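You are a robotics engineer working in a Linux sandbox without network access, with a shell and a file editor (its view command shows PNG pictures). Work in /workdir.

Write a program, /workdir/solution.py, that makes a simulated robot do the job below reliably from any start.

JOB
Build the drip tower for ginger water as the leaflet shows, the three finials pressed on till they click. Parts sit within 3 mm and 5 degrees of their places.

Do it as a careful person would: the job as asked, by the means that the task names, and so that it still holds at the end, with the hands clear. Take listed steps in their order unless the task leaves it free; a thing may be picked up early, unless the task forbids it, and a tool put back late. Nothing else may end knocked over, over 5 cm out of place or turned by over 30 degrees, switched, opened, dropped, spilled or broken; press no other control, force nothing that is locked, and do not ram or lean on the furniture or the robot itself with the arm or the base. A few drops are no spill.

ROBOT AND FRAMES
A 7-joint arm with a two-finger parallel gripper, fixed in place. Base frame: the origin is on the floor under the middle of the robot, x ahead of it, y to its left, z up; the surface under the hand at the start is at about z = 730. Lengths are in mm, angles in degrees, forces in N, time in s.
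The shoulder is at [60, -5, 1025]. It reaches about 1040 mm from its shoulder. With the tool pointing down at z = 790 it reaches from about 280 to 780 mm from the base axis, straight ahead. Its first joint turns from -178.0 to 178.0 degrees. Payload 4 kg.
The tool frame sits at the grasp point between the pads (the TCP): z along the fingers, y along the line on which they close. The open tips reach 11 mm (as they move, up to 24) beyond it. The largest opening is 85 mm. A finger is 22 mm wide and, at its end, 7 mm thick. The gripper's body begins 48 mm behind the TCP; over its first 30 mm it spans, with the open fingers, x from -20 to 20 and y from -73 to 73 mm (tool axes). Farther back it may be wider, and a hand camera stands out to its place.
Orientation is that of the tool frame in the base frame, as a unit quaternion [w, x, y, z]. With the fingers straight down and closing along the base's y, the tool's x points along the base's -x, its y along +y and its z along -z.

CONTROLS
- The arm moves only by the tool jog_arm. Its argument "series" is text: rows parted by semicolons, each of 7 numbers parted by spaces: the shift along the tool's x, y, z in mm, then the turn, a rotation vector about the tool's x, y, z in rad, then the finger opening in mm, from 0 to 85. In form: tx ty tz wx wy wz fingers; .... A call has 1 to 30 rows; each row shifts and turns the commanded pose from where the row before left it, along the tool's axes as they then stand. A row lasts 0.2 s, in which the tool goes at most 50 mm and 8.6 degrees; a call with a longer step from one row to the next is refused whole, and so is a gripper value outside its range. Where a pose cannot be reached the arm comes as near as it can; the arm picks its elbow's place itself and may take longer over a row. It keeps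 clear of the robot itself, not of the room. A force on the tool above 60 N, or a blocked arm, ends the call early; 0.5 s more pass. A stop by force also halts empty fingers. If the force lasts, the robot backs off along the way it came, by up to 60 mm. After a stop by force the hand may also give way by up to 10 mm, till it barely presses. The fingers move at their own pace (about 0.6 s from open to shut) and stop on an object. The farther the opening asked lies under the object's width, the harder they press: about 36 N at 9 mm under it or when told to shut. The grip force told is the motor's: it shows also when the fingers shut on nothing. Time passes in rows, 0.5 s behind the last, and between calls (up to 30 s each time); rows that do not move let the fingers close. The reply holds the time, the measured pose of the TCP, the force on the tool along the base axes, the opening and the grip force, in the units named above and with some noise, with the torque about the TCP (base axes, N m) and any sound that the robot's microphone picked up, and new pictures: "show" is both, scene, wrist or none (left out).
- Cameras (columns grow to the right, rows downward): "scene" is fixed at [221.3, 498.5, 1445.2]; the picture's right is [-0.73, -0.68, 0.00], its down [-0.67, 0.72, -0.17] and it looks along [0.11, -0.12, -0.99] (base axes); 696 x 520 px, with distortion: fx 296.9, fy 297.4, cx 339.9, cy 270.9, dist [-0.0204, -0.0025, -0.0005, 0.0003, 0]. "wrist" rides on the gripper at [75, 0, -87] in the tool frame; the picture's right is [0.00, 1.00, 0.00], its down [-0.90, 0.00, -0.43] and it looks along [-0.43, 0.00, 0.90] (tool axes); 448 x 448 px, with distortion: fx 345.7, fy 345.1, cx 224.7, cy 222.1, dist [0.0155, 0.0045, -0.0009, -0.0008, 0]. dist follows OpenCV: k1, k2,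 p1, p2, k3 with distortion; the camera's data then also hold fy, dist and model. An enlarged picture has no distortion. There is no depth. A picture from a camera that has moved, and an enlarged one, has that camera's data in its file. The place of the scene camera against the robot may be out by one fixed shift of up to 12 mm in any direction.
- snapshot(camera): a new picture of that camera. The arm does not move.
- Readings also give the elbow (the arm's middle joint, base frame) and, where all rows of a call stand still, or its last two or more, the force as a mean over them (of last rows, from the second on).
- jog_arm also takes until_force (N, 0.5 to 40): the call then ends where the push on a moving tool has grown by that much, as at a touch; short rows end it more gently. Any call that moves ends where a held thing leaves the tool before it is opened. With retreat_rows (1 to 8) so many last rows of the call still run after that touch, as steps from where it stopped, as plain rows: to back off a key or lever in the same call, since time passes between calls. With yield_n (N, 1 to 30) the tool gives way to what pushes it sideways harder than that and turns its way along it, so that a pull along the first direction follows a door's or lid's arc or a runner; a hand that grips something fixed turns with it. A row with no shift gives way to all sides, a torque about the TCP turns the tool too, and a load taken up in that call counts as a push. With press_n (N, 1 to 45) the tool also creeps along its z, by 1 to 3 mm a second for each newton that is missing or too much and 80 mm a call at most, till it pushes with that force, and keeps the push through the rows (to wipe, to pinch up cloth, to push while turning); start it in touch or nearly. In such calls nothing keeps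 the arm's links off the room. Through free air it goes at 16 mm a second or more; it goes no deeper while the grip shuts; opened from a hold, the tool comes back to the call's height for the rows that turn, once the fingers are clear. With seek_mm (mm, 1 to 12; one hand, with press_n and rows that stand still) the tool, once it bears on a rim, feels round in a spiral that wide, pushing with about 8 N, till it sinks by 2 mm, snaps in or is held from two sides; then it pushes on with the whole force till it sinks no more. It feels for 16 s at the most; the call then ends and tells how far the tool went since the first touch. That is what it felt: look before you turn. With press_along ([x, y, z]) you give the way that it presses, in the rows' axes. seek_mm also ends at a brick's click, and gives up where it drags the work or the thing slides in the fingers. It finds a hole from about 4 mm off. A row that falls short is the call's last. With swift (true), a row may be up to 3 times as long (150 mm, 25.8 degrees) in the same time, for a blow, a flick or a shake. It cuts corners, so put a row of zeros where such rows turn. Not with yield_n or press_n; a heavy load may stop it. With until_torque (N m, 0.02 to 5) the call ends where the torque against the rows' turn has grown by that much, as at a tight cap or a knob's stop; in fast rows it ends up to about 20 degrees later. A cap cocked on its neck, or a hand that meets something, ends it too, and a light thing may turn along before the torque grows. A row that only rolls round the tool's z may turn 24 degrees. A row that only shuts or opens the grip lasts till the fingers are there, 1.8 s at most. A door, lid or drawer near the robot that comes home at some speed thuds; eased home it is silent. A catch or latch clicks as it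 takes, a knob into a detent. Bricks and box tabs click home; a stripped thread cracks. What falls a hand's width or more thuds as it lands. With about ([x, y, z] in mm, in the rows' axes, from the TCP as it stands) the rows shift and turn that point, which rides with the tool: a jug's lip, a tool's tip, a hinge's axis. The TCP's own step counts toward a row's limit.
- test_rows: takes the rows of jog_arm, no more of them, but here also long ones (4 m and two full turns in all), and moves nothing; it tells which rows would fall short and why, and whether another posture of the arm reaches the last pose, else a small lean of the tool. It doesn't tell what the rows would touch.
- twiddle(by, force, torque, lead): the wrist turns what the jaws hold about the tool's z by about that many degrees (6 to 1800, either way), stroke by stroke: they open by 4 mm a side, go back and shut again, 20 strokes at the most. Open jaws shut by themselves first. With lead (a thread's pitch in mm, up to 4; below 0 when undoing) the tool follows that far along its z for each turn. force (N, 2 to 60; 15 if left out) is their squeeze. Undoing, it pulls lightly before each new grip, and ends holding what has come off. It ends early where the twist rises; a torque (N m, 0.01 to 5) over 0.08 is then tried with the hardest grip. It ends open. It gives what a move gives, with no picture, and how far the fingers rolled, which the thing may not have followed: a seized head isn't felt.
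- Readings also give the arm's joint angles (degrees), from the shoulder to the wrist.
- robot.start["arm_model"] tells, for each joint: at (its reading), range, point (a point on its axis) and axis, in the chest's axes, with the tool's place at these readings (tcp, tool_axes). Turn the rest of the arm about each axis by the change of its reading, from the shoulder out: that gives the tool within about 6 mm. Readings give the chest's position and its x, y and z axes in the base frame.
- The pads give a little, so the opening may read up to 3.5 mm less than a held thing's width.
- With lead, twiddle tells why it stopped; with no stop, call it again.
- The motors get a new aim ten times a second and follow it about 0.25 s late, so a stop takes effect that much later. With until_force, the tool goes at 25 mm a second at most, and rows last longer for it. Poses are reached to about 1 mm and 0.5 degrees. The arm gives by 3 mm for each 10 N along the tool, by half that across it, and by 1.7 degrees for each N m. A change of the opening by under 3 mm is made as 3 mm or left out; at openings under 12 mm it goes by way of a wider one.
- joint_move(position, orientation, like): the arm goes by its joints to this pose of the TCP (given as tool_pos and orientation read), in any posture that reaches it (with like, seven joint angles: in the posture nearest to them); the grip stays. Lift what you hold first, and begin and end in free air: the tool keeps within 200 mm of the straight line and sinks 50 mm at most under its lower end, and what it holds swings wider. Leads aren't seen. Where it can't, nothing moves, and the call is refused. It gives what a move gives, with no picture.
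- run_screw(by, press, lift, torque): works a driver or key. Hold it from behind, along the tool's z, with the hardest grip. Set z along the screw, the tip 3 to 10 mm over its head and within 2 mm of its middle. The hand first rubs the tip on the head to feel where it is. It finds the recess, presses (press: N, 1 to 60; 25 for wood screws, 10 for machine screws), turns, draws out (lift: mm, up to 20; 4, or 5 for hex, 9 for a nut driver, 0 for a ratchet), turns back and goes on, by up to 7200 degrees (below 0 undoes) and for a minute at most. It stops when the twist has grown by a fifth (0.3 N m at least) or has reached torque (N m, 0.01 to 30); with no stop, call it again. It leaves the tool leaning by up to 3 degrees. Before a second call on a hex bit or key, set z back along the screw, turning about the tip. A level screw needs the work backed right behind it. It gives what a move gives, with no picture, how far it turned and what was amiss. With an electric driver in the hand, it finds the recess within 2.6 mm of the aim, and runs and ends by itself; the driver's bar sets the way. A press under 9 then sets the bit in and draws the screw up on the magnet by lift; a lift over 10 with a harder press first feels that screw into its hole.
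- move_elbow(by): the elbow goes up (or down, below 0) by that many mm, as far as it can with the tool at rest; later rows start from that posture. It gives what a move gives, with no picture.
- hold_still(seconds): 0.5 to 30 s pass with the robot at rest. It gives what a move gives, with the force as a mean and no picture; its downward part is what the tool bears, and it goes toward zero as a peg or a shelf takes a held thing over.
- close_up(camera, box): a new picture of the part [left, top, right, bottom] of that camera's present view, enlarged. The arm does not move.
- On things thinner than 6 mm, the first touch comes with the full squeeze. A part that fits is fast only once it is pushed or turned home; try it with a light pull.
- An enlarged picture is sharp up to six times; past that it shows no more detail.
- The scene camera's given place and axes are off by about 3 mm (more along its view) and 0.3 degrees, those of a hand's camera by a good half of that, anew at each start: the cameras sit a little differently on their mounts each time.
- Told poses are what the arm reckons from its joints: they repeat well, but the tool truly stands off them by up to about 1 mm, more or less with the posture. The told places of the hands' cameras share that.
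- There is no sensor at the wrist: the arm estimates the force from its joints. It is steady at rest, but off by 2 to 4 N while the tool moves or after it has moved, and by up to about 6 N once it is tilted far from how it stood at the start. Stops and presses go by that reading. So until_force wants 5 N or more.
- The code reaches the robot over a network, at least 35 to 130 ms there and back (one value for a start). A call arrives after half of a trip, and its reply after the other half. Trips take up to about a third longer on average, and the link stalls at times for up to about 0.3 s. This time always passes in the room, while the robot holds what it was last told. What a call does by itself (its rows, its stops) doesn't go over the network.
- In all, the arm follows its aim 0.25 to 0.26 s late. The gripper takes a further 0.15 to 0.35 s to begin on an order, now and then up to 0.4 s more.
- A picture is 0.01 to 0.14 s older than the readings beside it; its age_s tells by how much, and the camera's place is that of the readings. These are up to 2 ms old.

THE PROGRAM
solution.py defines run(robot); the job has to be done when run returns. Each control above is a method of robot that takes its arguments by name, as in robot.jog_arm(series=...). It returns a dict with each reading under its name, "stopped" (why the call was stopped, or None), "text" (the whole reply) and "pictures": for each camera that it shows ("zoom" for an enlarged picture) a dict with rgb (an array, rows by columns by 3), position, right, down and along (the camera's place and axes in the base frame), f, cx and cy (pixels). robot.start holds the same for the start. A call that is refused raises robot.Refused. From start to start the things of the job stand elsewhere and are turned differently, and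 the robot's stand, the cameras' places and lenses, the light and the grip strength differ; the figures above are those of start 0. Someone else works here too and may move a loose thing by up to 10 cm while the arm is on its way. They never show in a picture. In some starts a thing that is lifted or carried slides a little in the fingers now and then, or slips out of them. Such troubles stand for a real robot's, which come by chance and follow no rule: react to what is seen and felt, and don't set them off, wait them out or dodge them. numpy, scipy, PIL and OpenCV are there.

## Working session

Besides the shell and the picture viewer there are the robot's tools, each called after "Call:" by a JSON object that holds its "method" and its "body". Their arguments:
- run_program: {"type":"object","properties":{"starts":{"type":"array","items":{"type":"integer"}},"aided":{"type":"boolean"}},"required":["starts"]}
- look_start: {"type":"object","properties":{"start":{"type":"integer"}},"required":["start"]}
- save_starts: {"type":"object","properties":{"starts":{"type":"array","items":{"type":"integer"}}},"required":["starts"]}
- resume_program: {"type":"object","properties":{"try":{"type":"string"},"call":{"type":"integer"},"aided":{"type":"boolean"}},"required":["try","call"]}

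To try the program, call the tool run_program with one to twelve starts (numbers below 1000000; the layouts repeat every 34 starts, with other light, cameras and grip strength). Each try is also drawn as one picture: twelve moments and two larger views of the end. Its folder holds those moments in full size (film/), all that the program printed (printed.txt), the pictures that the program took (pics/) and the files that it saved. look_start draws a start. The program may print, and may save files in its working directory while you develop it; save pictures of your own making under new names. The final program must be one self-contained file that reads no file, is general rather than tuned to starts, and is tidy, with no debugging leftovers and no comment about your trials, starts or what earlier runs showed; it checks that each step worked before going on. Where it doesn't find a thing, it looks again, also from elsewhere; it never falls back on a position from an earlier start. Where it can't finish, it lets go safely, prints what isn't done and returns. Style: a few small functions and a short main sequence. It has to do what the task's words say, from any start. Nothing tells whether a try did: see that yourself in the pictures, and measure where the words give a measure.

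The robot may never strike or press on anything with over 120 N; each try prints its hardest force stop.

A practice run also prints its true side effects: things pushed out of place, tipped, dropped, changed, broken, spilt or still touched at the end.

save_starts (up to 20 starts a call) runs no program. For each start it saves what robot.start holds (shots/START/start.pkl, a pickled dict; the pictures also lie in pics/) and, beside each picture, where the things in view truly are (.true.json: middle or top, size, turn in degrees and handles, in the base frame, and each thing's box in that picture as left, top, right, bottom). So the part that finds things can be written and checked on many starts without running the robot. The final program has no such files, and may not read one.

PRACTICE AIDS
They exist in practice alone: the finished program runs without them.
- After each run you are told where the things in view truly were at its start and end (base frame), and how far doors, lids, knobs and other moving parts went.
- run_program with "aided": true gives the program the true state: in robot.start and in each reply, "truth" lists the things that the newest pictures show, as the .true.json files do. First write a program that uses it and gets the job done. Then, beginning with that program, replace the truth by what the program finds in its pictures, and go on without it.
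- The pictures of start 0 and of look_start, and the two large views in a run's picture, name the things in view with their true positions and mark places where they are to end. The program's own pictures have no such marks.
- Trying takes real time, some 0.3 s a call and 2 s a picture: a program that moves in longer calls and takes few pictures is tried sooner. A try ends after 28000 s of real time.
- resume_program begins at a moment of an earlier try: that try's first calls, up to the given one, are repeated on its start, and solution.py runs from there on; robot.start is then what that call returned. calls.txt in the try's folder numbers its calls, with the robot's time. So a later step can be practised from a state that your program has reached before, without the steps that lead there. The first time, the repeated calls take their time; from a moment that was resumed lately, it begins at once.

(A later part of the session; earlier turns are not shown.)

```bash
cd /workdir && cat src/b_vision.py src/c_find.py
```

```text
# ---------------------------------------------------------------- pictures

CAMERA = np.array([75.0, 0.0, -87.0])  # in the tool's frame
NEUTRAL = (0.18, -0.14)  # log of red / green and of blue / green of a grey thing, less the table's
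HUES = {"table": (142, 40, 0.11), "gold": (-84, 19, 0.25), "wood": (-56, 19, 0.2), "magenta": (20, 40, 0.3), "green": (-140, 35, 0.3)}


def table_tint(pictures):
    """The log of the table's colour in this light: it is the bluest large thing in view."""
    pixels = np.log(np.vstack([cv2.blur(p["rgb"], (3, 3))[::4, ::4].reshape(-1, 3) for p in pictures]) + 10.0)
    pixels = pixels[pixels[:, 1] > np.log(70)]
    blueness = pixels[:, 2] - pixels[:, 0]
    return np.median(pixels[blueness > np.percentile(blueness, 88) - 0.15], axis=0)


def beyond_table(table, points):
    """How far the points lie outside the table, which is given by the lines of its edges."""
    return (points[..., :2] @ table[:, :2].T + table[:, 2]).max(-1)


def sample(image, pixels):
    flat = pixels.reshape(-1, 2).astype(np.float32)
    padded = np.pad(flat, ((0, 512 - len(flat) % 512), (0, 0))).reshape(-1, 512, 2)
    values = cv2.remap(image, padded, None, cv2.INTER_LINEAR)
    return values.reshape(-1, *image.shape[2:])[:len(flat)].reshape(*pixels.shape[:-1], *image.shape[2:])


class View:
    """A picture freed of distortion, with its camera's pose and the pixels that the fingers leave free."""

    def __init__(self, picture, tool, opening, tint, offset, correction):
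        self.lens = np.array([[picture["f"], 0, picture["cx"]], [0, picture.get("fy", picture["f"]), picture["cy"]], [0, 0, 1]])
        rgb = picture["rgb"].astype(np.float32)
        if "dist" in picture:
            maps = cv2.initUndistortRectifyMap(self.lens, np.array(picture["dist"]), None, self.lens, rgb.shape[1::-1], cv2.CV_32F)
            rgb = np.maximum(cv2.remap(rgb, *maps, cv2.INTER_CUBIC, borderMode=cv2.BORDER_REPLICATE), 0)
        self.rgb, self.tint, self.cache = rgb, tint, {}
        axes = Rotation.from_matrix(np.c_[picture["right"], picture["down"], picture["along"]]).as_matrix()
        self.told = pose(picture["position"] - offset, axes)
        self.camera = self.told if correction is None else self.told @ correction
        self.free = np.pad(np.ones(np.array(rgb.shape[:2]) - 8, np.float32), 4)
        for corners, wide in finger_blocks(opening):
            self.blank(carry(tool, prism(corners, wide, 20)))

    @property
    def eye(self):
        return self.camera[:3, 3]

    def project(self, points):
        seen = carry(inverse(self.camera), points) @ self.lens.T
        return seen[..., :2] / np.maximum(seen[..., 2:], 5)

    def pixel_size(self, point):
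        return max(carry(inverse(self.camera), point)[2], 20) / self.lens[0, 0]

    def without(self, things, table):
        """The picture with these things blanked out, and with them all that lies beyond the table's edges."""
        rows, columns = np.indices(self.free.shape)
        rays = np.dstack([columns, rows, np.ones_like(rows)]) @ (self.camera[:3, :3] @ np.linalg.inv(self.lens)).T
        spots = self.eye + rays * (TABLE - self.eye[2]) / np.minimum(rays[..., 2:], -0.01)
        view = copy(self)
        view.free, view.cache = self.free * (beyond_table(table, spots) < 0), {}
        for thing in things:
            view.blank(thing.hull())
        return view

    def blank(self, points):
        points = points[carry(inverse(self.camera), points)[:, 2] > 5]
        if len(points):
            corners = np.clip(self.project(points[:, None] + 1.5 * np.r_[np.eye(3), -np.eye(3)]), -5000, 5000)
            cv2.fillConvexPoly(self.free, cv2.convexHull(corners.reshape(-1, 2).astype(np.int32)), 0)

    def gradients(self, blur):
        """The colour's slopes along columns and rows, in units of the picture's grain."""
        if ("slope", blur) not in self.cache:
            image = np.sqrt(cv2.GaussianBlur(self.rgb, (0, 0), blur) + 25)
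            slopes = [cv2.Sobel(image, cv2.CV_32F, *order) for order in ((1, 0), (0, 1))]
            grain = np.percentile(np.sqrt((slopes[0] ** 2 + slopes[1] ** 2).sum(2))[self.rgb.max(2) > 50], 35) + 0.02
            self.cache["slope", blur] = [slope / grain for slope in slopes]
        return self.cache["slope", blur]

    def edge_ways(self, blur):
        """Cosine and sine of twice each pixel's edge angle, fading where there is no edge."""
        if ("way", blur) not in self.cache:
            x, y = self.gradients(blur)
            xx, yy, xy = (x * x).sum(2), (y * y).sum(2), (x * y).sum(2)
            self.cache["way", blur] = np.dstack([xx - yy, 2 * xy]) * (self.free / (xx + yy + 9))[..., None]
        return self.cache["way", blur]

    def colour(self, name):
        """How much each pixel is of this colour, from 0 to 1."""
        if name not in self.cache:
            red, green, blue = cv2.split(np.log(cv2.GaussianBlur(self.rgb, (0, 0), 0.7) + 10) - np.float32(self.tint))
            u, v = red - green - NEUTRAL[0], blue - green - NEUTRAL[1]
            if name == "neutral":
                match = np.clip((0.13 - np.hypot(u, v)) / 0.05, 0, 1) * (green > -1.15)
            elif name == "no table":
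                match = np.clip(np.maximum(red - green, green - blue) / 0.1, 0, 1)
            elif name == "glass":
                match = np.clip((0.32 - np.hypot(u + 0.08, v - 0.05)) / 0.1, 0, 1)
            else:
                hue, spread, least = HUES[name.split()[-1]]
                off = abs((np.degrees(np.arctan2(v, u)) - hue + 180) % 360 - 180)
                match = np.clip((spread - off) / 6 + 0.5, 0, 1) * np.clip(np.hypot(u, v) / least * 2 - 1, 0, 1)
                darkness = np.clip((u - 0.15 * green - 0.4) / 0.08, 0, 1)
                match *= {"pale wood": 1 - darkness, "dark wood": darkness}.get(name, 1)
            self.cache[name] = (match * self.free).astype(np.float32)
        return self.cache[name]


# ---------------------------------------------------------------- fitting shapes to pictures

RAY_STEPS = np.geomspace(2, 260, 50)


def in_sight(view, points, blockers):
    shown = sample(view.free, view.project(points)) > 0.99
    ways = unit(view.eye - points)
    for thing in blockers:
        near = shown & (np.linalg.norm(np.cross(thing.middle - points, ways), axis=1) < thing.shape.reach + 5)
        if thing.shape.colour != "glass" and near.any():
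            shown[near] = thing.distance(points[near, None] + ways[near, None] * RAY_STEPS[:, None]).min(1) > -0.5
    return shown


def outline(view, things, others=()):
    """The visible edge points of the things, and the edges' directions there."""
    edges = [(thing.pose, *thing.shape.edges(carry(inverse(thing.pose), view.eye))) for thing in things]
    points = np.vstack([carry(at, points) for at, points, _ in edges])
    directions = np.vstack([directions @ at[:3, :3].T for at, _, directions in edges])
    shown = in_sight(view, points, {*things, *others})
    return points[shown], directions[shown]


def across_edges(view, points, directions):
    pixels = view.project(points)
    return pixels, unit(view.project(points + 0.2 * directions) - pixels)[:, ::-1] * [1, -1]


def nearest_edges(view, pixels, normals, reach):
    """For each pixel, the offset along its normal to the likeliest edge within reach, and that edge's weight."""
    steps = np.linspace(-1, 1, 2 * int(min(reach * 2.5 + 2, 30)) + 1) * (reach * 2.5 + 1)
    spots = pixels[:, None] + normals[:, None] * steps[:, None]
    x, y = (sample(slope, spots) for slope in view.gradients(0.9))
    nx, ny = normals[:, :1, None], normals[:, 1:, None]
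    over, along = ((x * nx + y * ny) ** 2).sum(2), ((x * ny - y * nx) ** 2).sum(2)
    before, peak, after = np.sqrt(over[:, :-2]), np.sqrt(over[:, 1:-1]), np.sqrt(over[:, 2:])
    offsets = steps[1:-1] + (steps[1] - steps[0]) * (after - before) / (2 * np.maximum(2 * peak - before - after, 1e-6))
    clearness = np.maximum((over - 2 * along) / (over + 6), 0)[:, 1:-1] * (peak > before) * (peak >= after)
    weights = clearness * np.exp(-0.5 * (offsets / reach) ** 2)
    rows, best = np.arange(len(pixels)), (weights * peak ** 0.4).argmax(1)
    return np.where(weights[rows, best] > 0, offsets[rows, best], 0), weights[rows, best]


def refine(views, things, freedom, others=(), axes=np.eye(3), reach=2.0):
    """Draws the things' edges onto the pictures', all as one. freedom: how far they may shift and turn along the axes.

    Returns the move that does it and the share of the edges that the pictures then bear out; the faint edges of glass count more.
    """
    scale = np.r_[freedom[:3], np.radians(freedom[3:])]
    pivot, change, support = pose(things[0].middle, axes), np.zeros(6), 0.0
    others = [thing for thing in others if thing not in things]

    def move(by):
        return pivot @ twist(by * scale) @ inverse(pivot)

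    for step, narrowing in enumerate((1, 1, 0.6, 0.4, 0.25, 0.15, 0.1, 0.1)):
        if step in (0, 3):
            drawn = move(change)
            outlines = [(view, *outline(view, [thing.moved(drawn) for thing in things], others)) for view in views]
        since, *nudged = (move(change + 0.01 * row) @ inverse(drawn) for row in np.eye(7, 6, -1))
        matrix, vector, found = np.eye(6), -change, []
        for view, points, directions in outlines:
            if len(points) >= 8:
                size = view.pixel_size(things[0].middle)
                spread = max(reach * narrowing / size, 0.35 / size, 0.9)
                pixels, normals = across_edges(view, carry(since, points), directions @ since[:3, :3].T)
                offsets, weights = nearest_edges(view, pixels, normals, spread)
                slopes = np.stack([((view.project(carry(by, points)) - pixels) * normals).sum(1) / 0.01 for by in nudged])
                weighted = slopes * weights / (2 * spread) ** 2
                matrix, vector, found = matrix + weighted @ slopes.T, vector + weighted @ offsets, found + list(weights)
        change, support = change + np.linalg.solve(matrix, vector), sum(found) / max(len(found), 30)
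    return move(change), support * (1.5 if things[0].shape.colour == "glass" else 1)


def slide(views, things, span, others=(), axes=np.eye(3)[:2]):
    """Tries the things at every shift within span along the axes; returns the best move and how well the edges agree there."""
    step = max(0.6, span / 25, 1.1 * min(view.pixel_size(things[0].middle) for view in views))
    line = np.arange(-int(span / step), int(span / step) + 1) * step
    shifts = np.stack(np.meshgrid(*[line] * len(axes)), -1).reshape(-1, len(axes)) @ axes
    total, count = np.zeros(len(shifts)), 0
    for view in views:
        points, directions = outline(view, things, others)
        points, directions = (values[::len(points) // 150 + 1] for values in (points, directions))
        if len(points):
            x, y = across_edges(view, points, directions)[1].T
            blur = 0.9 if view.pixel_size(things[0].middle) > 0.33 else 2.0
            ways = sample(view.edge_ways(blur), view.project(points[:, None] + shifts))
            total, count = total + np.einsum("psc,cp->s", ways, [x * x - y * y, 2 * x * y]), count + len(points)
    return pose(shifts[total.argmax()]), total.max() / max(count, 30)


def colour_share(views, thing, others=()):
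    shares = []
    for view in views:
        points = carry(thing.pose, thing.shape.skin(carry(inverse(thing.pose), view.eye)))
        shares += list(sample(view.colour(thing.shape.colour), view.project(points))[in_sight(view, points, {thing, *others})])
    return np.mean(shares) if shares else 0.0


# ---------------------------------------------------------------- finding things

class Chart:
    """A level grid on which the pictures are laid over one another."""

    def __init__(self, views, ahead=1100, cell=2.0):
        self.views, self.cell = views, cell
        self.places = np.stack(np.meshgrid(np.arange(-150, ahead, cell), np.arange(-950, 950, cell), 0), -1)[:, :, 0]

    def index(self, spot):
        return tuple(np.round((spot - self.places[0, 0])[1::-1] / self.cell).astype(int))

    def laid(self, height, layer):
        """The mean over the pictures of a layer, as it shows at this height."""
        total, count = 0, 0
        for view in self.views:
            plane = view.lens @ inverse(view.camera)[:3] @ np.c_[np.eye(4, 2) * self.cell, [*self.places[0, 0, :2], height, 1]]
            values, free = (cv2.warpPerspective(image, plane, self.places.shape[1::-1], flags=cv2.INTER_LINEAR | cv2.WARP_INVERSE_MAP)
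                            for image in (layer(view), view.free))
            total, count = total + np.atleast_3d(values), count + free
        return np.squeeze(total / np.maximum(count, 1)[..., None])

    def colour(self, name, height):
        return self.laid(height, lambda view: view.colour(name))

    def round_mean(self, image, inner, outer, weight=np.ones_like):
        line = np.arange(-int(outer / self.cell), int(outer / self.cell) + 1) * self.cell
        x, y = np.meshgrid(line, line)
        band = np.clip(np.minimum(np.hypot(x, y) - inner, outer - np.hypot(x, y)) / self.cell, 0, 1)
        return cv2.filter2D(image, -1, band * weight(2 * np.arctan2(y, x)) / band.sum())

    def peaks(self, score):
        rows, columns = np.nonzero((score == maximum_filter(score, 9)) & (score > 0.1))
        return self.places[rows, columns][np.argsort(-score[rows, columns])]

    def rims(self, shape):
        """Where a circle like the shape's rim shows in its colour, the likeliest place first."""
        radius, height = shape.rim

        def ways(view):
            turn = np.radians(2 * bearing(view.camera[:, 0]))
            return view.edge_ways(0.9) @ np.float32([[np.cos(turn), np.sin(turn)], [np.sin(turn), -np.cos(turn)]])

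        edges, band = self.laid(TABLE + height + 2, ways), (radius - self.cell, radius + self.cell)
        score = self.round_mean(edges[..., 0], *band, np.cos) + self.round_mean(edges[..., 1], *band, np.sin)
        return self.peaks(score * self.round_mean(maximum_filter(self.colour(shape.colour, TABLE + height), 3), *band))

    def matches(self, image, pattern, span, yaws):
        """The level poses at which a pattern of weights, given as a function of x and y, fits the image best."""
        line = np.arange(-int(span / self.cell), int(span / self.cell) + 1) * self.cell
        grid = np.stack(np.meshgrid(line, line, 0), -1)[:, :, 0]
        scores, turns = np.zeros_like(image), np.zeros_like(image)
        for yaw in yaws:
            score = cv2.filter2D(image, -1, pattern(*np.moveaxis(carry(spin("z", -yaw), grid), -1, 0)[:2]))
            scores, turns = np.maximum(score, scores), np.where(score > scores, np.float32(yaw), turns)
        for spot in self.peaks(scores):
            yield pose(spot + TABLE * UP) @ spin("z", turns[self.index(spot)])

    def boxes(self, image, length, width):
        def pattern(x, y):
            beyond = np.maximum(abs(x) - length / 2, abs(y) - width / 2)
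            inner, outer = (beyond < 0) * (0.25 + (beyond > -10)), (beyond > 0) & (beyond < 10)
            return inner / inner.sum() - outer / outer.sum()

        return self.matches(image, pattern, np.hypot(length, width) / 2 + 16, range(0, 180, 3))

    def patches(self, shape):
        """Where a patch shows against the table that could be the shape on its side, the likeliest place first."""
        height = TABLE + 0.8 * shape.radius
        image = self.laid(height, lambda view: view.colour(shape.colour) * view.colour("no table"))
        return self.boxes(image, 0.8 * max(shape.height, 1.5 * shape.radius), 1.6 * shape.radius)

    def leaflet(self):
        """The leaflet leans back from a long straight foot that has table before it and at both ends."""
        def pattern(x, y):
            around = (abs(x) < 250) & (abs(y) < 30) & ((y < 0) | (abs(x) > 215))
            sheet = (abs(x) < 205) & (y > 0) & (y < 60)
            return around * (1 + 4 * (y > 0)) / around.sum() - sheet / sheet.sum()

        foot = next(self.matches(2 * self.colour("table", TABLE) - 1, pattern, 260, range(-130, 50, 2)))
        return Thing(LEAFLET, foot @ spin("x", 60) @ pose([0, LEAFLET.size[1] / 2, -LEAFLET.height]))

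    def clear_spots(self):
        """The roomiest places within easy reach, each with the radius of the bare table round it."""
        room = distance_transform_edt(self.colour("table", TABLE) > 0.7) * self.cell
        reach = np.linalg.norm((self.places - SHOULDER)[..., :2], axis=-1)
        merit = (room - 0.1 * abs(reach - 530)) * (reach > 350) * (reach < 720)
        return [(spot, room[self.index(spot)]) for spot in self.peaks(merit)[:6]]

    def table_edges(self):
        table = cv2.erode(np.uint8(self.colour("table", TABLE) > 0.6), np.ones((3, 3)))
        _, labels, stats, _ = cv2.connectedComponentsWithStats(table)
        return ConvexHull(self.places[labels == 1 + stats[1:, -1].argmax()][:, :2]).equations


def best_views(views, point, count=4):
    """The sharpest pictures of a point."""
    showing = [view for view in views if sample(view.free, view.project(point + 12 * np.eye(3))).min() > 0.99]
    showing.sort(key=lambda view: view.pixel_size(point))
    return [view for view in showing[:count] if view.pixel_size(point) < 2 * showing[0].pixel_size(point)]


def freedom_of(thing):
    """How far from a first guess a thing at rest may be, along and about the base axes."""
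    if thing.shape is DECK:
        return [4, 4, 4, 4, 4, 4]
    if isinstance(thing.shape, Plate):
        return [4, 4, 0.01, 0.01, 0.01, 3]
    return [3, 3, 0.7, 1.5, 1.5, 8] if on_its_side(thing.pose) else [3, 3, 0.01, 0.01, 0.01, 0.01]


def stands_out(view, thing):
    """How much less of the table shows within the thing's outline than just round it."""
    pixels = view.project(thing.hull())
    border, middle = pixels[ConvexHull(pixels).vertices], pixels.mean(0)
    within, around = (sample(view.colour("no table"), middle + scale * (border - middle)).mean() for scale in (0.6, 1.2))
    return within - around


def likeness(views, thing, known):
    """How well the pictures bear out the thing's edges and colour, from 0 to about 1."""
    score = np.mean([refine([view], [thing], [0.3, 0.3, 0.01, 0.01, 0.01, 0.01], known, reach=1)[1] for view in views])
    if thing.shape is FINIAL and slant(thing.pose) > 165:
        score *= 1.25  # its outline is the same either way up, so the edges of its hole must decide
    if slant(thing.pose) > 15:
        score *= min(0.5 + np.mean([stands_out(view, thing) for view in views]), 1.3 if thing.shape.colour == "glass" else 1)
    return score * min(1, 0.1 + 1.3 * colour_share(views, thing, known))


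def best_fit(views, guesses, span, known):
    """The best of several guesses at one thing, drawn onto the pictures, after its likeness."""
    views, fits = best_views(views, guesses[0].middle), [(0.0, guesses[0])]
    slid = sorted(((*slide(views, [guess], span, known), guess) for guess in guesses if views), key=lambda entry: -entry[1])
    for move, _, thing in slid[:1 + len(slid) // 12]:
        thing = thing.moved(move)
        for reach in (4, 2):
            thing = thing.moved(refine(views, [thing], freedom_of(thing), known, reach=reach)[0])
        fits.append((likeness(views, thing, known), thing))
    return max(fits, key=lambda fit: fit[0])


def floor_lift(spot, known):
    """How high over the table the highest plate at a spot has its top."""
    plates = [thing for thing in known if thing.shape in (BASE, DECK, RACK) and thing.covers(spot, 0)]
    return max((plate.middle[2] + plate.shape.height / 2 - TABLE for plate in plates), default=0)


def overlap(thing, other):
    """Whether two things would take up the same room, rather than one rest in or on the other."""
    for holder, part in ((thing, other), (other, thing)):
        on_top = holder.shape in (BASE, DECK, RACK) and isinstance(part.shape, Round) and part.hull()[:, 2].min() > holder.middle[2]
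        if on_top or (holder.shape, part.shape) in NESTS:
            return False
    return thing.covers(other.middle, other.shape.radius * 0.2) or other.covers(thing.middle, thing.shape.radius * 0.2)


def standing_at(shape, spot, known):
    """The shape upright at a spot, on the table or in its holder."""
    lifts = [NESTS[thing.shape, shape] for thing in known if (thing.shape, shape) in NESTS and thing.covers(spot, 0)]
    return Thing(shape, pose([*spot[:2], TABLE + max(lifts, default=0)]))


def standing_guesses(chart, shape, known):
    """Yields the guesses at one thing after the other, each with the span over which to slide them."""
    if isinstance(shape, Plate):
        lifts, turns = ((0, 11), range(0, 360, 90)) if shape is DECK else ((0,), (0, 180))
        for at in chart.boxes(chart.colour(shape.colour, TABLE + shape.height), *shape.size[:2]):
            yield [Thing(shape, shifted(at, lift * UP) @ spin("z", turn)) for turn in turns for lift in lifts], 8
    elif shape in POSTS:
        for rack in (thing for thing in known if thing.shape is RACK):
            for spot in carry(rack.pose, RACK_PLACES):
                yield [standing_at(shape, spot, known)], 7
    if isinstance(shape, Round):
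        for spot in chart.rims(shape):
            yield [standing_at(shape, spot, known)], 4


def fallen_guesses(shape, spot, known):
    """Lists of guesses at a shape that fell at a spot: for each way of lying, turned every way; on its head; on a plate."""
    at = pose([*spot[:2], floor_lift(spot, known)])
    sides = [[Thing(shape, at @ turn @ shape.resting(angle)) for turn in TURNS] for angle in shape.lies]
    return sides + [[Thing(shape, at @ shape.resting(angle))] for angle in ((180, 0) if at[2, 3] else (180,))]


def likeliest(fits, known, least):
    """The things of those fits, best first, that have room and are still missing from the stock."""
    chosen = []
    for score, thing in sorted(fits, key=lambda fit: -fit[0]):
        present = known + chosen
        if score > least and missing(thing.shape, present) and not any(overlap(thing, other) for other in present):
            chosen.append(thing)
    return chosen


def missing(shape, known):
    return STOCK[shape] - sum(thing.shape is shape for thing in known)
```

```bash
cd /workdir && cat src/f_bench.py
```

```text
# ---------------------------------------------------------------- keeping track of the table

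ROUND_SHAPES = [shape for shape in STOCK if isinstance(shape, Round)]
SIDE_VIEWS = ((15, -70), (15, 70), (35, 0))  # lean and roll of the tool
POSSIBLE, LIKELY, CLEAR, SURE = 0.2, 0.3, 0.42, 0.5  # likenesses


def facing(point, lean, roll, distance):
    """The tool pointing at a point from a distance, leaning away from the shoulder and rolled about its own axis."""
    return pose(point) @ spin("ZYZ", bearing(point - SHOULDER) + 180, 180 + lean, roll) @ pose(-distance * UP)


class Held(Thing):
    """A part between the pads, with its pose in the tool's frame."""

    def __init__(self, part, tool, hold, width):
        super().__init__(part.shape, inverse(tool) @ part.pose)
        self.origin, self.hold, self.width = part, hold, width
        if part.shape is not DECK:
            self.pose = shifted(self.pose, -self.middle * [0, 1, 0])

    def as_held(self):
        hold = copy(self.hold)
        hold.tool = inverse(self.pose)
        return hold


class Bench:
    """The arm with its camera, and the things known to be on the table."""

    def __init__(self, robot):
        self.robot, self.arm = robot, Arm(robot)
        self.tint = self.correction = self.table = None
        self.offsets = []  # of the camera's told place from where the tool's readings put it
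        self.loose, self.tower = [], []  # the leaflet comes first in loose, the base in tower
        self.held, self.last_seen = None, {}
        self.spots, self.duds = [], []  # places that are clear, and places that only looked like a part
        self.bumps = []
        self.drift = np.zeros(3)  # of the last seat from where the base puts it
        first = self.view(self.noted(robot.start["pictures"]["wrist"]))
        self.lens, self.mount, self.frame = first.lens, inverse(self.arm.at) @ first.told, np.array(first.free.shape[::-1])

    @property
    def things(self):
        return self.tower + self.loose + self.bumps

    def others(self, part):
        return [thing for thing in self.things if thing is not part]

    def forget(self, thing):
        self.loose.remove(thing)
        self.last_seen[thing.shape] = thing.middle

    def noted(self, picture):
        self.offsets.append(picture["position"] - carry(self.arm.at, CAMERA))
        return picture, self.arm.at, self.arm.reply["width"]

    def shot(self, point=None, span=None):
        """A picture from the hand, enlarged round a point if one is given, with the tool's pose and opening."""
        if point is None:
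            return self.noted(self.robot.snapshot(camera="wrist")["pictures"]["wrist"])
        seen = self.lens @ carry(inverse(self.arm.at @ self.mount), point)
        half = int(np.clip(span * self.lens[0, 0] / seen[2], self.frame.min() / 10, self.frame.min() / 2 - 1))
        middle = np.clip(seen[:2] / seen[2], half, self.frame - half - 1).astype(int)
        return self.noted(self.robot.close_up(camera="wrist", box=np.r_[middle - half, middle + half].tolist())["pictures"]["zoom"])

    def view(self, shot):
        return View(*shot, self.tint, np.median(self.offsets, axis=0), self.correction)

    def look(self, point=None, span=None):
        return self.view(self.shot(point, span))

    def riding(self):
        """Points all over the hand and what it holds, in the tool's frame."""
        points = hand_points(round(self.arm.reply["width"]))
        return points if self.held is None else np.vstack([points, self.held.hull()])

    def move(self, way, **options):
        arrived = self.arm.jog(way, **options)
        log("  move", arrived, self.arm.at[:3, 3], self.arm.reply["stopped"], self.arm.reply["contact_force"], self.arm.reply["width"], self.arm.reply["time"]) if not arrived and "until_force" not in options else 0  # DEV
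        if self.held is not None and (self.arm.reply["width"] < self.held.width - 5 or "left the tool" in str(self.arm.reply["stopped"])):
            shape, self.held = self.held.shape, None
            self.last_seen[shape] = self.arm.at[:3, 3]
            raise Trouble(f"the {shape.name} slipped out of the fingers")
        return arrived

    def travel(self, goal):
        up, across, down = way_between(self.arm.aim, goal, self.riding(), self.things)
        arrived = self.move(up[1:] + across[1:])
        if not (self.arm.settle(down[0]) or arrived) or not self.move(down[1:]):
            raise Trouble("the arm was held up on its way")

    def can_stand(self, tool):
        return clearance([tool], self.riding(), self.things) > 25

    def inspect(self, point, span, angles):
        """Enlarged pictures of a point from several (lean, roll) of the tool."""
        views = []
        for lean, roll in angles:
            tools = (facing(point, lean + more, roll, distance) for more in (0, 10, 20, 30) for distance in (190, 260, 330))
            tool = next((tool for tool in tools if tool[2, 3] > TABLE + 200 and self.can_stand(tool)), None)
            if tool is not None:
                self.travel(tool)
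                views.append(self.look(point, span))
        return views

    def overview(self, offset):
        """Pictures of the whole table from two arcs above it."""
        shots = []
        self.arm.fingers(85)
        for radius, bearings in ((400, np.linspace(80, -58, 7)), (660, np.linspace(-62, 78, 9))):
            for angle in bearings + offset:
                spot = SHOULDER * [1, 1, 0] + carry(spin("z", angle), [radius, 0, 0])
                tools = (facing(spot + height * UP, 20, 0, 0) for height in (1070, 1130, 1190))
                tool = next(filter(self.can_stand, tools), None)
                if tool is not None:
                    self.travel(tool) if self.things or not self.arm.settle(tool) else None
                    shots.append(self.shot())
        return shots

    def calibrate(self, base):
        """Finds how the camera really sits on the hand, from how the base seems to shift as the hand turns round it."""
        views = self.inspect(base.middle, 105, ((5, -120), (5, 0), (5, 120), (20, 60), (20, -60)))
        seen = []
        for view in views:
            fit = base.moved(slide([view], [base], 10)[0])
            move, support = refine([view], [fit], [5, 5, 5, 1, 1, 2])
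            seen += [(view.told, carry(inverse(view.told) @ move @ fit.pose, BASE.hull()))] * int(support > 0.35)
        if len(seen) < 4:
            raise Trouble("the base is not where it was")

        def parts(guess):
            return twist(guess[:6] * [2, 2, 2, 0.003, 0.003, 0.003]), base.pose @ pose([*guess[6:8], 0]) @ spin("z", guess[8])

        def misfit(guess):
            correction, place = parts(guess)
            errors = [carry(told @ correction, points) - carry(place, BASE.hull()) for told, points in seen]
            return np.r_[np.ravel(errors) / (0.3 * np.sqrt(len(errors[0]))), guess[:6]]

        fit = least_squares(misfit, np.zeros(9))
        log("calibrate", fit.x * [2, 2, 2, .3, .3, .3, 1, 1, 1], "cost %.1f" % fit.cost, len(seen))  # DEV
        self.correction, base.pose = parts(fit.x)

    def has_room(self, thing, among):
        return beyond_table(self.table, thing.middle) < 10 and not any(overlap(thing, other) for other in among)

    def find(self, views, chart, shapes, least):
        """Adds the missing things of these shapes that plainly stand on the table; returns the doubtful ones.

        A finial is always doubtful: from afar it looks the same on its head, and much like the lid's knob.
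        """
        fits = []
        for shape in (shape for shape in shapes if missing(shape, self.things)):
            guesses = (entry for entry in standing_guesses(chart, shape, self.things) if self.has_room(entry[0][0], self.things))
            count = 12 if shape in POSTS else STOCK[shape] + 3
            fits += [best_fit(views, *entry, self.things) for entry in islice(guesses, count)]
        log("found", *("%s %.2f %s|" % (t.shape.name, s, t.pose[:3, 3].round()) for s, t in fits if t in likeliest(fits, self.things, least)))  # DEV
        self.loose += likeliest([fit for fit in fits if fit[1].shape is not FINIAL], self.things, least)
        return [thing for score, thing in sorted(fits, key=lambda fit: -fit[0]) if score > POSSIBLE]

    def identify(self, guess):
        """Looks closely at a doubtful thing, and adds it if it proves to be a missing one, upright or fallen."""
        if not missing(guess.shape, self.things) or not self.has_room(guess, self.things):
            return
        views = self.inspect(guess.middle, guess.shape.reach + 30, SIDE_VIEWS)
        shapes = [shape for shape in ROUND_SHAPES if missing(shape, self.things)]
        fits = [best_fit(views, [standing_at(shape, guess.middle, self.things)], 15, self.things) for shape in shapes]
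        sure = [thing.shape for thing in likeliest(fits, self.things, SURE)]
        for shape in (shape for shape in shapes if not sure or shape is sure[0] is FINIAL):
            fits += [best_fit(views, guesses, 20, self.things) for guesses in fallen_guesses(shape, guess.middle, self.things)]
        log("  identify", guess.shape.name, guess.middle, *("%s %.2f %s t%.0f|" % (t.shape.name, s, t.middle.round(), slant(t.pose)) for s, t in sorted(fits, key=lambda f: -f[0])[:4])); [dev_look(self, v, "identify", guess) for v in views[:3]]  # DEV
        found = likeliest([fit for fit in fits if fit[1].shape.colour != "glass" or fit[0] > CLEAR], self.things, LIKELY)
        self.loose += found[:1]
        if not likeliest(fits, self.things, LIKELY):
            self.duds.append(guess.middle)

    def find_fallen(self, views, shape):
        """Looks into the patches of the shape's colour that no known thing accounts for, first near where it was last seen."""
        backdrops = [thing for thing in self.things if thing.shape in (BASE, DECK, RACK) and thing.shape.colour not in shape.colour]
        hidden = [thing for thing in self.things if thing not in backdrops or shape.colour == "glass"]
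        patches = Chart([view.without(hidden, self.table) for view in views]).patches(shape)
        guesses = [fallen_guesses(shape, at[:3, 3], self.things)[0][0] for at in islice(patches, 40)]
        near = [guess for guess in guesses if apart(guess.middle, self.last_seen.get(shape, SHOULDER)) < 140]
        for group, count in ((near, 3), (guesses, 3)):
            fresh = (guess for guess in group if self.has_room(guess, self.things) and all(apart(guess.middle, dud) > 20 for dud in self.duds))
            for guess in islice(fresh, count):
                self.identify(guess)

    def still_there(self, views, thing, least):
        views = best_views(views, thing.middle)
        return bool(views) and likeness(views, thing, self.things) > least

    def top_plate(self):
        return [thing for thing in self.tower if isinstance(thing.shape, Plate)][-1]

    def locate_tower(self, views):
        """Finds the tower by its highest plate, which at first is the base."""
        plate, chart = self.top_plate() if self.tower else Thing(BASE, pose(TABLE * UP)), Chart(views, 1400, 4.0)
        height = plate.pose[2, 3]
        places = chart.boxes(chart.colour(plate.shape.colour, height + plate.shape.height), *plate.shape.size[:2])
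        guesses = ([Thing(plate.shape, shifted(at, (height - TABLE) * UP) @ turn) for turn in TURNS[::6]] for at in places)
        fits = [best_fit(views, group, 8, self.loose) for group in islice((group for group in guesses if self.has_room(group[0], self.loose[:1])), 4)]
        score, seen = max(fits, key=lambda fit: fit[0], default=(0, None))
        log("base %.2f" % score)  # DEV
        if score < LIKELY:
            raise Trouble("the base is not to be seen")
        level = pose([*seen.pose[:2, 3], height]) @ spin("z", bearing(seen.pose[:, 0]))
        self.tower = [thing.moved(level @ inverse(plate.pose)) for thing in self.tower or [plate]]

    def survey(self, offset):
        """Looks over the whole table, forgets what is no longer where it was, and finds what is missing."""
        shots = self.overview(offset)
        self.tint = table_tint([shot[0] for shot in shots])
        views = [self.view(shot) for shot in shots]
        coarse = Chart(views, 1400, 4.0)
        if self.table is None:
            self.table, self.loose = coarse.table_edges(), [coarse.leaflet()]
        if self.correction is None:
            self.locate_tower(views)
            self.calibrate(self.tower[0])
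            for view in views:
                view.camera = view.told @ self.correction
        elif not self.still_there(views, self.top_plate(), SURE):
            self.locate_tower(views + self.inspect(self.top_plate().middle, 300, SIDE_VIEWS))
        doubted = [thing for thing in self.loose[1:] if not self.still_there(views, thing, SURE)]
        for thing in doubted:
            self.forget(thing)
        self.spots = coarse.clear_spots()
        self.find(views, coarse, [DECK, RACK], LIKELY)
        for thing in self.find(views, Chart(views), ROUND_SHAPES, SURE) + doubted:
            self.identify(thing) if thing.shape in ROUND_SHAPES else None
        for shape in ROUND_SHAPES:
            if missing(shape, self.things):
                self.find_fallen(views, shape)
```

```bash
cd /workdir && cat src/g_build.py src/h_dev.py
```

```text
# ---------------------------------------------------------------- picking up

PICK_RISE, PLACE_RISE, HOVER = 100, 70, 25


def at_release(seat):
    return Thing(seat.shape, shifted(seat.pose, DROPS.get(seat.shape, 0) * UP))


def plan_transfer(parts, seat, things, holds, limit=40, avoid=()):
    """The easiest way to bring one of the parts to the seat: its cost, and the part, hold and tool pose for picking it up."""
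    best, around = (limit, None), [thing for thing in things if thing not in parts]
    for hold in holds:
        spent = hold.cost + best_tool(hold, at_release(seat), around, PLACE_RISE, best[0] - hold.cost)[0]
        for part in parts:
            cost, tool = best_tool(hold, part, [thing for thing in things if thing is not part], PICK_RISE, best[0] - spent, avoid)
            if tool is not None:
                best = spent + cost, (part, hold, tool)
    log("plan cost %.1f" % best[0]) if avoid != () else 0  # DEV
    return best


def stopovers(shape, at):
    """The poses in which to let go of a part that rests like this, each with the pose that it then comes to.

    It is left as it is or turned a good way towards upright; a flat part is let go on its edge and falls onto its foot.
    """
    tilt, upright = slant(at), pose(TABLE * UP)
    standing = [(upright, upright)] * int(shape not in POSTS and (tilt < 15 or shape.width_at(1) > 20))
    if tilt < 15:
        return standing
    same = [(shape.resting(tilt),) * 2]
    if shape in (LID, FILTER):
        return same + [(shape.resting(45), upright)]
    return same + standing + [(shape.resting(90),) * 2] * int(tilt > 110)


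def resting_places(bench, part):
    """The stopovers for a part at the clear spots of the table."""
    shape = part.shape
    for (spot, room), rests in product(bench.spots, stopovers(shape, part.pose)):
        for turn in TURNS[::3] if on_its_side(rests[0]) or shape is DECK else TURNS[:1]:
            stop, after = (Thing(shape, pose(spot) @ turn @ rest) for rest in rests)
            if room > shape.reach + 5 and gap(stop.hull() + 10 * UP, bench.others(part)) > 11:
                yield stop, after


def hems_in(bench, other, parts, seat, holds):
    """Whether another part touches one of the parts, or keeps the hand from bringing it to the seat."""
    if other.shape not in PARTS or min(apart(other.middle, part.middle) for part in parts) > 200:
        return False
    touches = any(other.distance(part.hull()).min() < 12 for part in parts)
    return touches or bool(plan_transfer(parts, seat, bench.others(other), holds)[1])


def plan_detour(bench, parts, seat):
    """The easiest way to lay aside a part that cannot reach the seat in one go, or one that hems it in: the stop and the grip."""
    best, onward = (80, None), usable_holds(at_release(seat), holds_for(seat.shape), bench.tower, PLACE_RISE)
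    for part in bench.loose:
        if part in parts or hems_in(bench, part, parts, seat, onward):
            around = bench.others(part)
            rough = list(rough_holds(part)) if on_its_side(part.pose) else []
            first = sorted(usable_holds(part, holds_for(part.shape) + rough, around, PICK_RISE), key=lambda hold: hold.cost)
            for stop, after in resting_places(bench, part) if first else ():
                later = plan_transfer([after] if part in parts else parts, seat, around + [after], onward)[0]
                later += slant(after.pose) / 10 if part in parts else 5
                cost, grip = plan_transfer([part], stop, bench.things, first, best[0] - later)
                best = (later + cost, (stop, grip)) if grip else best
    log("detour cost %.1f" % best[0], best[1] and (best[1][0].shape.name, best[1][0].middle, slant(best[1][0].pose), best[1][1][1].rough))  # DEV
    return best[1]


def sight(bench, part):
    """Looks at a part at rest and corrects its pose; returns the move that this took."""
    views, others = [bench.look(part.middle, part.shape.reach + 15)], bench.others(part)
    shift = slide(views, [part], 14 if on_its_side(part.pose) else 8, others)[0]
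    move, support = refine(views, [part.moved(shift)], freedom_of(part), others)
    log("  sight %.2f" % support, carry(move @ shift, part.middle) - part.middle, "t%.1f" % slant(move @ part.pose)); dev_look(bench, views[0], "sight", part.moved(move @ shift))  # DEV
    if support < LIKELY:
        bench.forget(part)
        raise Trouble(f"the {part.shape.name} is not where it was")
    part.pose = move @ shift @ part.pose
    return move @ shift


def guesses_in_hand(view, tool, part):
    """Where a held part may have gone to, each with its freedom along the tool's axes, a reach for its edges and a bonus.

    A slim or clear part hardly shows its distance from the camera, so that it is rather taken to have stayed or slid straight down.
    """
    pitch = 0 if part.shape is FINIAL else 4
    freedom = [3, 3, 3, 3, 4, 4] if part.shape is DECK else [3, 0.3, 3, 0.3, pitch + 0.1, 0.3]
    turned = [part.moved(tool @ spin("y", angle) @ inverse(tool)) for angle in range(-10 * pitch, 10 * pitch + 1, 5)]
    shift, _, slid = max(((*slide([view], [guess], 25, axes=tool[:3, [0, 2]].T), guess) for guess in turned), key=lambda entry: entry[1])
    guesses = [(part, freedom, 2, 0.05), (slid.moved(shift), freedom, 2, 0)]
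    if part.shape is DECK:
        guesses += [(part.moved(tool @ spin("z", yaw) @ inverse(tool)), freedom, 6, 0) for yaw in (-9, 0, 9)]
    if part.shape.radius < 20 or part.shape.colour == "glass":
        sunk = part.moved(slide([view], [part], 25, axes=UP[None])[0])
        guesses += [(part, [0.3] * 3 + [0.1] * 3, 2, 0.2), (sunk, [0.3] * 3 + [0.1] * 3, 2, 0.15)]
    return guesses


def check_hold(bench):
    """Measures how the part sits between the pads."""
    held, tool, fits = bench.held, bench.arm.at, []
    if held.hold.rough:
        return
    view = bench.look(carry(tool, held.middle), held.shape.reach + 15)
    for part, freedom, reach, bonus in guesses_in_hand(view, tool, held.moved(tool)):
        for reach in (reach, 2):
            move, support = refine([view], [part], freedom, axes=tool[:3, :3], reach=reach)
            part = part.moved(move)
        fits.append((support + bonus, support, inverse(tool) @ part.pose))
    _, support, seen = max(fits, key=lambda fit: fit[0])
    change = seen @ inverse(held.pose); log("  hold", "#%d" % np.argmax([f[0] for f in fits]), *("%.2f" % f[1] for f in fits), carry(change, held.middle) - held.middle, np.degrees(Rotation.from_matrix(change[:3, :3]).as_rotvec()), "foot", seen[:3, 3] - held.pose[:3, 3], "w", bench.arm.reply["width"]); dev_look(bench, view, "hold", Thing(held.shape, seen))  # DEV
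    if support < POSSIBLE:
        raise Trouble(f"the {held.shape.name} cannot be made out between the fingers")
    held.pose = seen


def pick_up(bench, part, hold, tool):
    log("pick", part.shape.name, part.middle, "tilt %.0f lean %.0f" % (180 - slant(tool), 180 - slant(hold.tool)), hold.tool[:3, 3])  # DEV
    arm, part.pose = bench.arm, tool @ inverse(hold.tool)
    arm.fingers(hold.opening)
    bench.travel(shifted(tool, PICK_RISE * UP))
    above = part.hull()[:, 2].max() + 10 - carry(tool, hand_points(hold.opening))[:, 2].min()
    for rise in (above, 0):
        tool = sight(bench, part) @ tool
        if not bench.move([shifted(tool, (arm.aim[2, 3] - tool[2, 3]) * UP), shifted(tool, rise * UP)], step=5, until_force=9):
            tips = carry(arm.at, [[0, side * (hold.opening / 2 + 4), tip_reach(hold.opening)] for side in (1, -1)])
            bench.bumps += [Thing(BUMP, pose(tip - BUMP.height * UP)) for tip in tips]
            raise Trouble(f"the fingers met something by the {part.shape.name}")
    if np.linalg.norm(carry(sight(bench, part), tool[:3, 3]) - tool[:3, 3]) > 4:
        raise Trouble(f"the {part.shape.name} shifted between the fingers")
    width = arm.fingers(0)
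    log("  width", width, hold.width, arm.at[:3, 3] - tool[:3, 3])  # DEV
    if not (0.45 * hold.width if hold.rough else hold.width - 4) < width < hold.width + 4:
        arm.fingers(hold.opening)
        raise Trouble(f"the fingers did not close on the {part.shape.name}")
    bench.forget(part)
    bench.held = Held(part, arm.at, hold, width)
    bench.move([shifted(arm.aim, 20 * UP)], step=7)
    bench.move([shifted(tool, PICK_RISE * UP)], step=20)
    check_hold(bench)


# ---------------------------------------------------------------- setting down

PROBES = [(0, 0, 0)] + [carry(spin("z", angle + side), [radius, 0, 0])
                        for radius, angles in ((1.8, (0, 60, 120)), (3.6, (0, 30, 150, 60, 120, 90)))
                        for angle in angles for side in (0, 180)]


def bring_over(bench, seat, depth):
    """Carries the held part to just over its seat, turned as suits the hand."""
    held = bench.held
    tool = best_tool(held.as_held(), at_release(seat), bench.things, PLACE_RISE, spare=0.5)[1]
    if tool is None:
        raise Trouble(f"the {seat.shape.name} cannot be set down as it is held")
    seat.pose = shifted(tool @ held.pose, -DROPS.get(seat.shape, 0) * UP)
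    bench.travel(shifted(tool, PLACE_RISE * UP))
    check_hold(bench)
    bench.move([shifted(seat.pose @ inverse(held.pose), (depth + HOVER) * UP)], step=10)


def check_seat(bench, seat, depth):
    """Measures where the seat is by the parts that make it up, or by the whole tower if they are hidden, and moves both to match."""
    near = [thing for thing in bench.tower if thing.distance(seat.hull()).min() < 25]
    for mates, span in ((near, 55), (bench.tower, 120)):
        view, others = bench.look(seat.pose[:3, 3] + depth * UP, span), bench.things + [bench.held.moved(bench.arm.at)]
        move, support = refine([view], mates, [1.5, 1.5, 0.01, 0.01, 0.01, 0.01], others)
        log("  seat %.2f" % support, move[:3, 3], "drift", bench.drift + move[:3, 3]); dev_look(bench, view, "seat", [t.moved(move) for t in mates])  # DEV
        if support > POSSIBLE:
            bench.drift = (bench.drift + carry(move, seat.middle) - seat.middle) * (bench.tower[0] not in near)
            for thing in bench.tower + [seat]:
                thing.pose = move @ thing.pose
            return
    raise Trouble("the tower is not where it was")


def centred(bench, seat):
    """The seat, moved within its play towards where the base puts it, so that the stack does not creep sideways."""
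    play = 0 if seat.shape in (*POSTS, DECK, FINIAL) else 0.9
    return Thing(seat.shape, shifted(seat.pose, -unit(bench.drift) * min(np.linalg.norm(bench.drift), play)))


def lower(bench, goal, depth, drop=0):
    """Lowers the tool gently till it bears on something, or down to the drop; returns how far short of the goal it is held."""
    arm, foot = bench.arm, np.zeros(3) if bench.held is None else bench.held.pose[:3, 3]
    for height, step in ((depth + 4, 5), (depth - 5, 1), (3, 2.5), (-20, 1)):
        height, start = max(height, drop or height), arm.aim[2, 3] - goal[2, 3]
        if start > height + 0.1 and not bench.move([shifted(goal, height * UP)], step=step, until_force=8):
            log("  in", arm.at[:3, 3] - goal[:3, 3], arm.reply["contact_force"], "" if arm.reply["stopped"] else "SHORT")  # DEV
            if apart(arm.at[:3, 3], goal[:3, 3]) > 7:
                raise Trouble("the hand does not get over the seat")
            return arm.at[2, 3] - goal[2, 3]
        if height > depth:
            log("  lag", carry(arm.at, foot) - carry(arm.aim, foot))  # DEV
            goal = shifted(goal, (carry(arm.aim, foot) - carry(arm.at, foot)) * [1, 1, 0])
            bench.move([shifted(goal, (height - 1) * UP)], until_force=8)
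    if not drop:
        raise Trouble("nothing was felt where the seat should be")
    return 0


def set_down(bench, seat, depth, drop=0):
    """Brings the held part into its seat, trying again round about where it comes to rest on the rim, and lets go."""
    for probe in PROBES:
        goal = seat.pose @ inverse(bench.held.pose)
        goal = shifted(goal, carry(spin("z", bearing(goal[:, 0])), probe))
        bench.move([shifted(goal, (depth + HOVER) * UP)], step=10)
        if lower(bench, goal, depth, drop) < min(0.6 * depth, 7):
            opening, bench.held = bench.held.hold.opening, None
            bench.arm.fingers(opening)
            bench.move([shifted(bench.arm.aim, PLACE_RISE * UP)], step=10)
            return
        bench.move([shifted(bench.arm.aim, HOVER * UP)], step=10)
        check_hold(bench)
    raise Trouble(f"the {seat.shape.name} does not go into its seat")


def lay_aside(bench, stop, depth):
    bring_over(bench, stop, depth)
    set_down(bench, stop, depth)
    bench.identify(stop) if on_its_side(stop.pose) else bench.loose.append(stop)


def put_back(bench):
    """Returns the held part to where it was taken from."""
    origin = bench.held.origin
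    bench.travel(shifted(origin.pose @ inverse(bench.held.pose), PLACE_RISE * UP))
    set_down(bench, origin, 30)


def press_home(bench, finial):
    """Presses a finial down with the lowest edge of the shut finger tips, harder and harder till it snaps on."""
    arm, snaps, top = bench.arm, bench.arm.snaps, finial.pose[:3, 3] + FINIAL.height * UP
    goals = (facing(top, lean, 0, tip_reach(0)) @ pose([min(lean, 11), 0, 0]) for lean in range(0, 64, 4))
    goal = next((goal for goal in goals if joints_for(shifted(goal, 2 * HOVER * UP), 4) is not None), None)
    if goal is None:
        raise Trouble("the finial is out of reach")
    arm.fingers(0)
    bench.travel(shifted(goal, 2 * HOVER * UP))
    lower(bench, goal, 3)
    start = arm.aim
    for push in range(3, 61, 3):
        if arm.snaps > snaps or arm.reply["contact_force"][2] > 50 or np.linalg.norm(arm.at[:3, 3] - start[:3, 3]) > 6:
            break
        arm.send([np.r_[-1.5 * start[2, :3], 0, 0, 0]] * 2)
        arm.aim = shifted(start, -push * UP)
    log("  pressed %.0f" % (180 - slant(goal)), arm.at[:3, 3] - goal[:3, 3], "%.1f" % (arm.at[2, 3] - arm.aim[2, 3]), arm.reply["contact_force"], arm.snaps > snaps)  # DEV
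    bench.move([start, shifted(start, 2 * HOVER * UP)], step=10)
    arm.fingers(40)


def shows_seated(bench, view, part):
    move = refine([view], [part], [1.5, 1.5, 1.5, 1.5, 1.5, 1], bench.things)[0]
    score = likeness([view], part.moved(move), bench.things)
    log("  placed %.2f" % score, carry(move, part.middle) - part.middle, "t%.1f" % slant(move), "c%.2f" % colour_share([view], part.moved(move), bench.things)); dev_look(bench, view, "placed", part.moved(move))  # DEV
    return score > LIKELY


def top_shows(bench):
    """Whether a picture shows the tower's last part in its seat, from where the hand is or else from the sides."""
    part = bench.tower[-1]
    span = part.shape.reach + 25
    if np.linalg.norm(bench.arm.at[:3, 3] - part.middle) < 200 and shows_seated(bench, bench.look(part.middle, span), part):
        return True
    return sum(shows_seated(bench, view, part) for view in bench.inspect(part.middle, span, SIDE_VIEWS)) > 1


# ---------------------------------------------------------------- the job

ATTEMPTS = 8


def seat_for(bench, number):
    shape, place, _ = STEPS[number]
    return Thing(shape, bench.tower[0].pose @ pose(place))


def fetch(bench, seat, tried):
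    """Picks up a part for the seat with a grip unlike those tried before, by way of a clear spot if need be."""
    for limit in (14, 25, 40, 40):
        parts = [thing for thing in bench.loose if thing.shape is seat.shape]
        if not parts:
            raise Trouble(f"no {seat.shape.name} is to be seen")
        grip = plan_transfer(parts, seat, bench.things, holds_for(seat.shape), limit + 4 * len(tried), tried)[1]
        if grip:
            tried.append(grip[2])
            return pick_up(bench, *grip)
        detour = plan_detour(bench, parts, seat)
        if detour:
            pick_up(bench, *detour[1])
            lay_aside(bench, detour[0], 10)
    raise Trouble(f"no grip on the {seat.shape.name} leaves the hand room")


def install(bench, seat, depth, tried):
    fetch(bench, seat, tried)
    bring_over(bench, seat, depth)
    if seat.shape is not DECK:
        check_seat(bench, seat, depth)
    set_down(bench, centred(bench, seat), depth, DROPS.get(seat.shape, 0))
    bench.tower.append(seat)


def take_stock(bench, number, attempt):
    """Frees the hand and looks over the table. A part let go at its seat counts as set if it shows there and nowhere else."""
    at_seat = len(bench.tower) > number + 1
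    if bench.held is not None:
        put_back(bench)
    elif bench.tower and not at_seat:
        at_seat = apart(bench.arm.at[:3, 3], seat_for(bench, number).middle) < 50
    if at_seat:
        seat = seat_for(bench, number)
        bench.tower[number + 1:] = [Thing(copy(seat.shape), seat.pose)]  # in the hand's way, yet still searched for
    bench.survey(offset=(0, 5, -5, 10)[attempt % 4])
    if at_seat:
        absent, bench.tower[-1].shape = missing(seat.shape, bench.things), seat.shape
        if not (absent and top_shows(bench)):
            bench.tower.pop()


def back_off(bench):
    bench.arm.jog(raised(bench.arm.aim, bench.arm.aim[2, 3] + PLACE_RISE)[1:], step=10)


def carry_out(bench, number):
    """Does one of the leaflet's steps, afresh after each trouble; returns whether the part is in its seat."""
    shape, _, depth = STEPS[number]
    tried, snaps, bench.bumps = [], bench.arm.snaps, []
    for attempt in range(ATTEMPTS):
        try:
            if attempt or not number:
                take_stock(bench, number, attempt)
            if len(bench.tower) == number + 1:
                install(bench, seat_for(bench, number), depth, tried)
            for presses_left in (3, 2, 1, 0):
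                if not top_shows(bench):
                    raise Trouble(f"the {shape.name} does not show in its seat")
                if shape is not FINIAL or bench.arm.snaps > snaps or not presses_left:
                    return True
                press_home(bench, bench.tower[-1])
        except (Trouble, bench.robot.Refused) as trouble:
            print(f"Trouble: {trouble}.")
            log("TROUBLE", trouble, bench.arm.reply["time"], bench.arm.at[:3, 3]); dev_dump()  # DEV
            back_off(bench)
    return False


def empty_hand(bench):
    """Puts a held part back or, failing that, lowers it onto whatever is under it."""
    try:
        put_back(bench)
    except (Trouble, bench.robot.Refused):
        bench.arm.jog([shifted(bench.arm.aim, (TABLE - bench.arm.aim[2, 3]) * UP)], step=5, until_force=8)
        bench.arm.fingers(min(85, bench.arm.reply["width"] + 12))


def run(robot):
    bench, undone = Bench(robot), []
    bench.arm.jog(raised(bench.arm.aim, 1060))
    for number in range(len(STEPS)):
        log("==", PARTS[number].name, bench.arm.reply["time"])  # DEV
        if not carry_out(bench, number):
            undone.append("still to be set are: " + ", ".join(part.name for part in PARTS[number:]))
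            break
    if bench.arm.snaps < STOCK[FINIAL]:
        undone.append(f"only {bench.arm.snaps} of the finials clicked")
    if bench.held is not None:
        empty_hand(bench)
    back_off(bench)
    print("Not done: " + "; ".join(undone) + "." if undone else "The drip tower is built.")
import pickle, sys  # DEV
run0, LOOKS, DUMPS = run, [], []  # DEV
def dev_dump():  # DEV
    tb, out = sys.exc_info()[2], []  # DEV
    while tb:  # DEV
        out.append((tb.tb_frame.f_code.co_name, {k: flat(v) for k, v in tb.tb_frame.f_locals.items() if flat(v) is not None})); tb = tb.tb_next  # DEV
    pickle.dump(out, open("crash%d.pkl" % len(DUMPS), "wb")); DUMPS.append(1)  # DEV
def run(robot):  # DEV
    try: run0(robot)  # DEV
    except Exception: dev_dump(); raise  # DEV
    finally: pickle.dump(LOOKS, open("looks.pkl", "wb"))  # DEV
def flat(v):  # DEV
    if isinstance(v, Thing): return ("T", v.shape.name, v.pose.copy())  # DEV
    if isinstance(v, Bench): return dict(tower=flat(v.tower), loose=flat(v.loose), aim=v.arm.aim, spots=v.spots, held=flat(v.held))  # DEV
    if isinstance(v, (list, tuple)): return [flat(x) for x in v]  # DEV
    return v if isinstance(v, (np.ndarray, int, float, str)) else None  # DEV
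def dev_look(bench, view, tag, extra=None):  # DEV
    LOOKS.append(dict(tag=tag, lens=view.lens, told=view.told, correction=bench.correction, offset=np.median(bench.offsets, axis=0), at=bench.arm.at, width=bench.arm.reply["width"], tint=bench.tint, extra=flat(extra), time=bench.arm.reply["time"], **flat(bench)))  # DEV
ATTEMPTS = 5  # DEV
```

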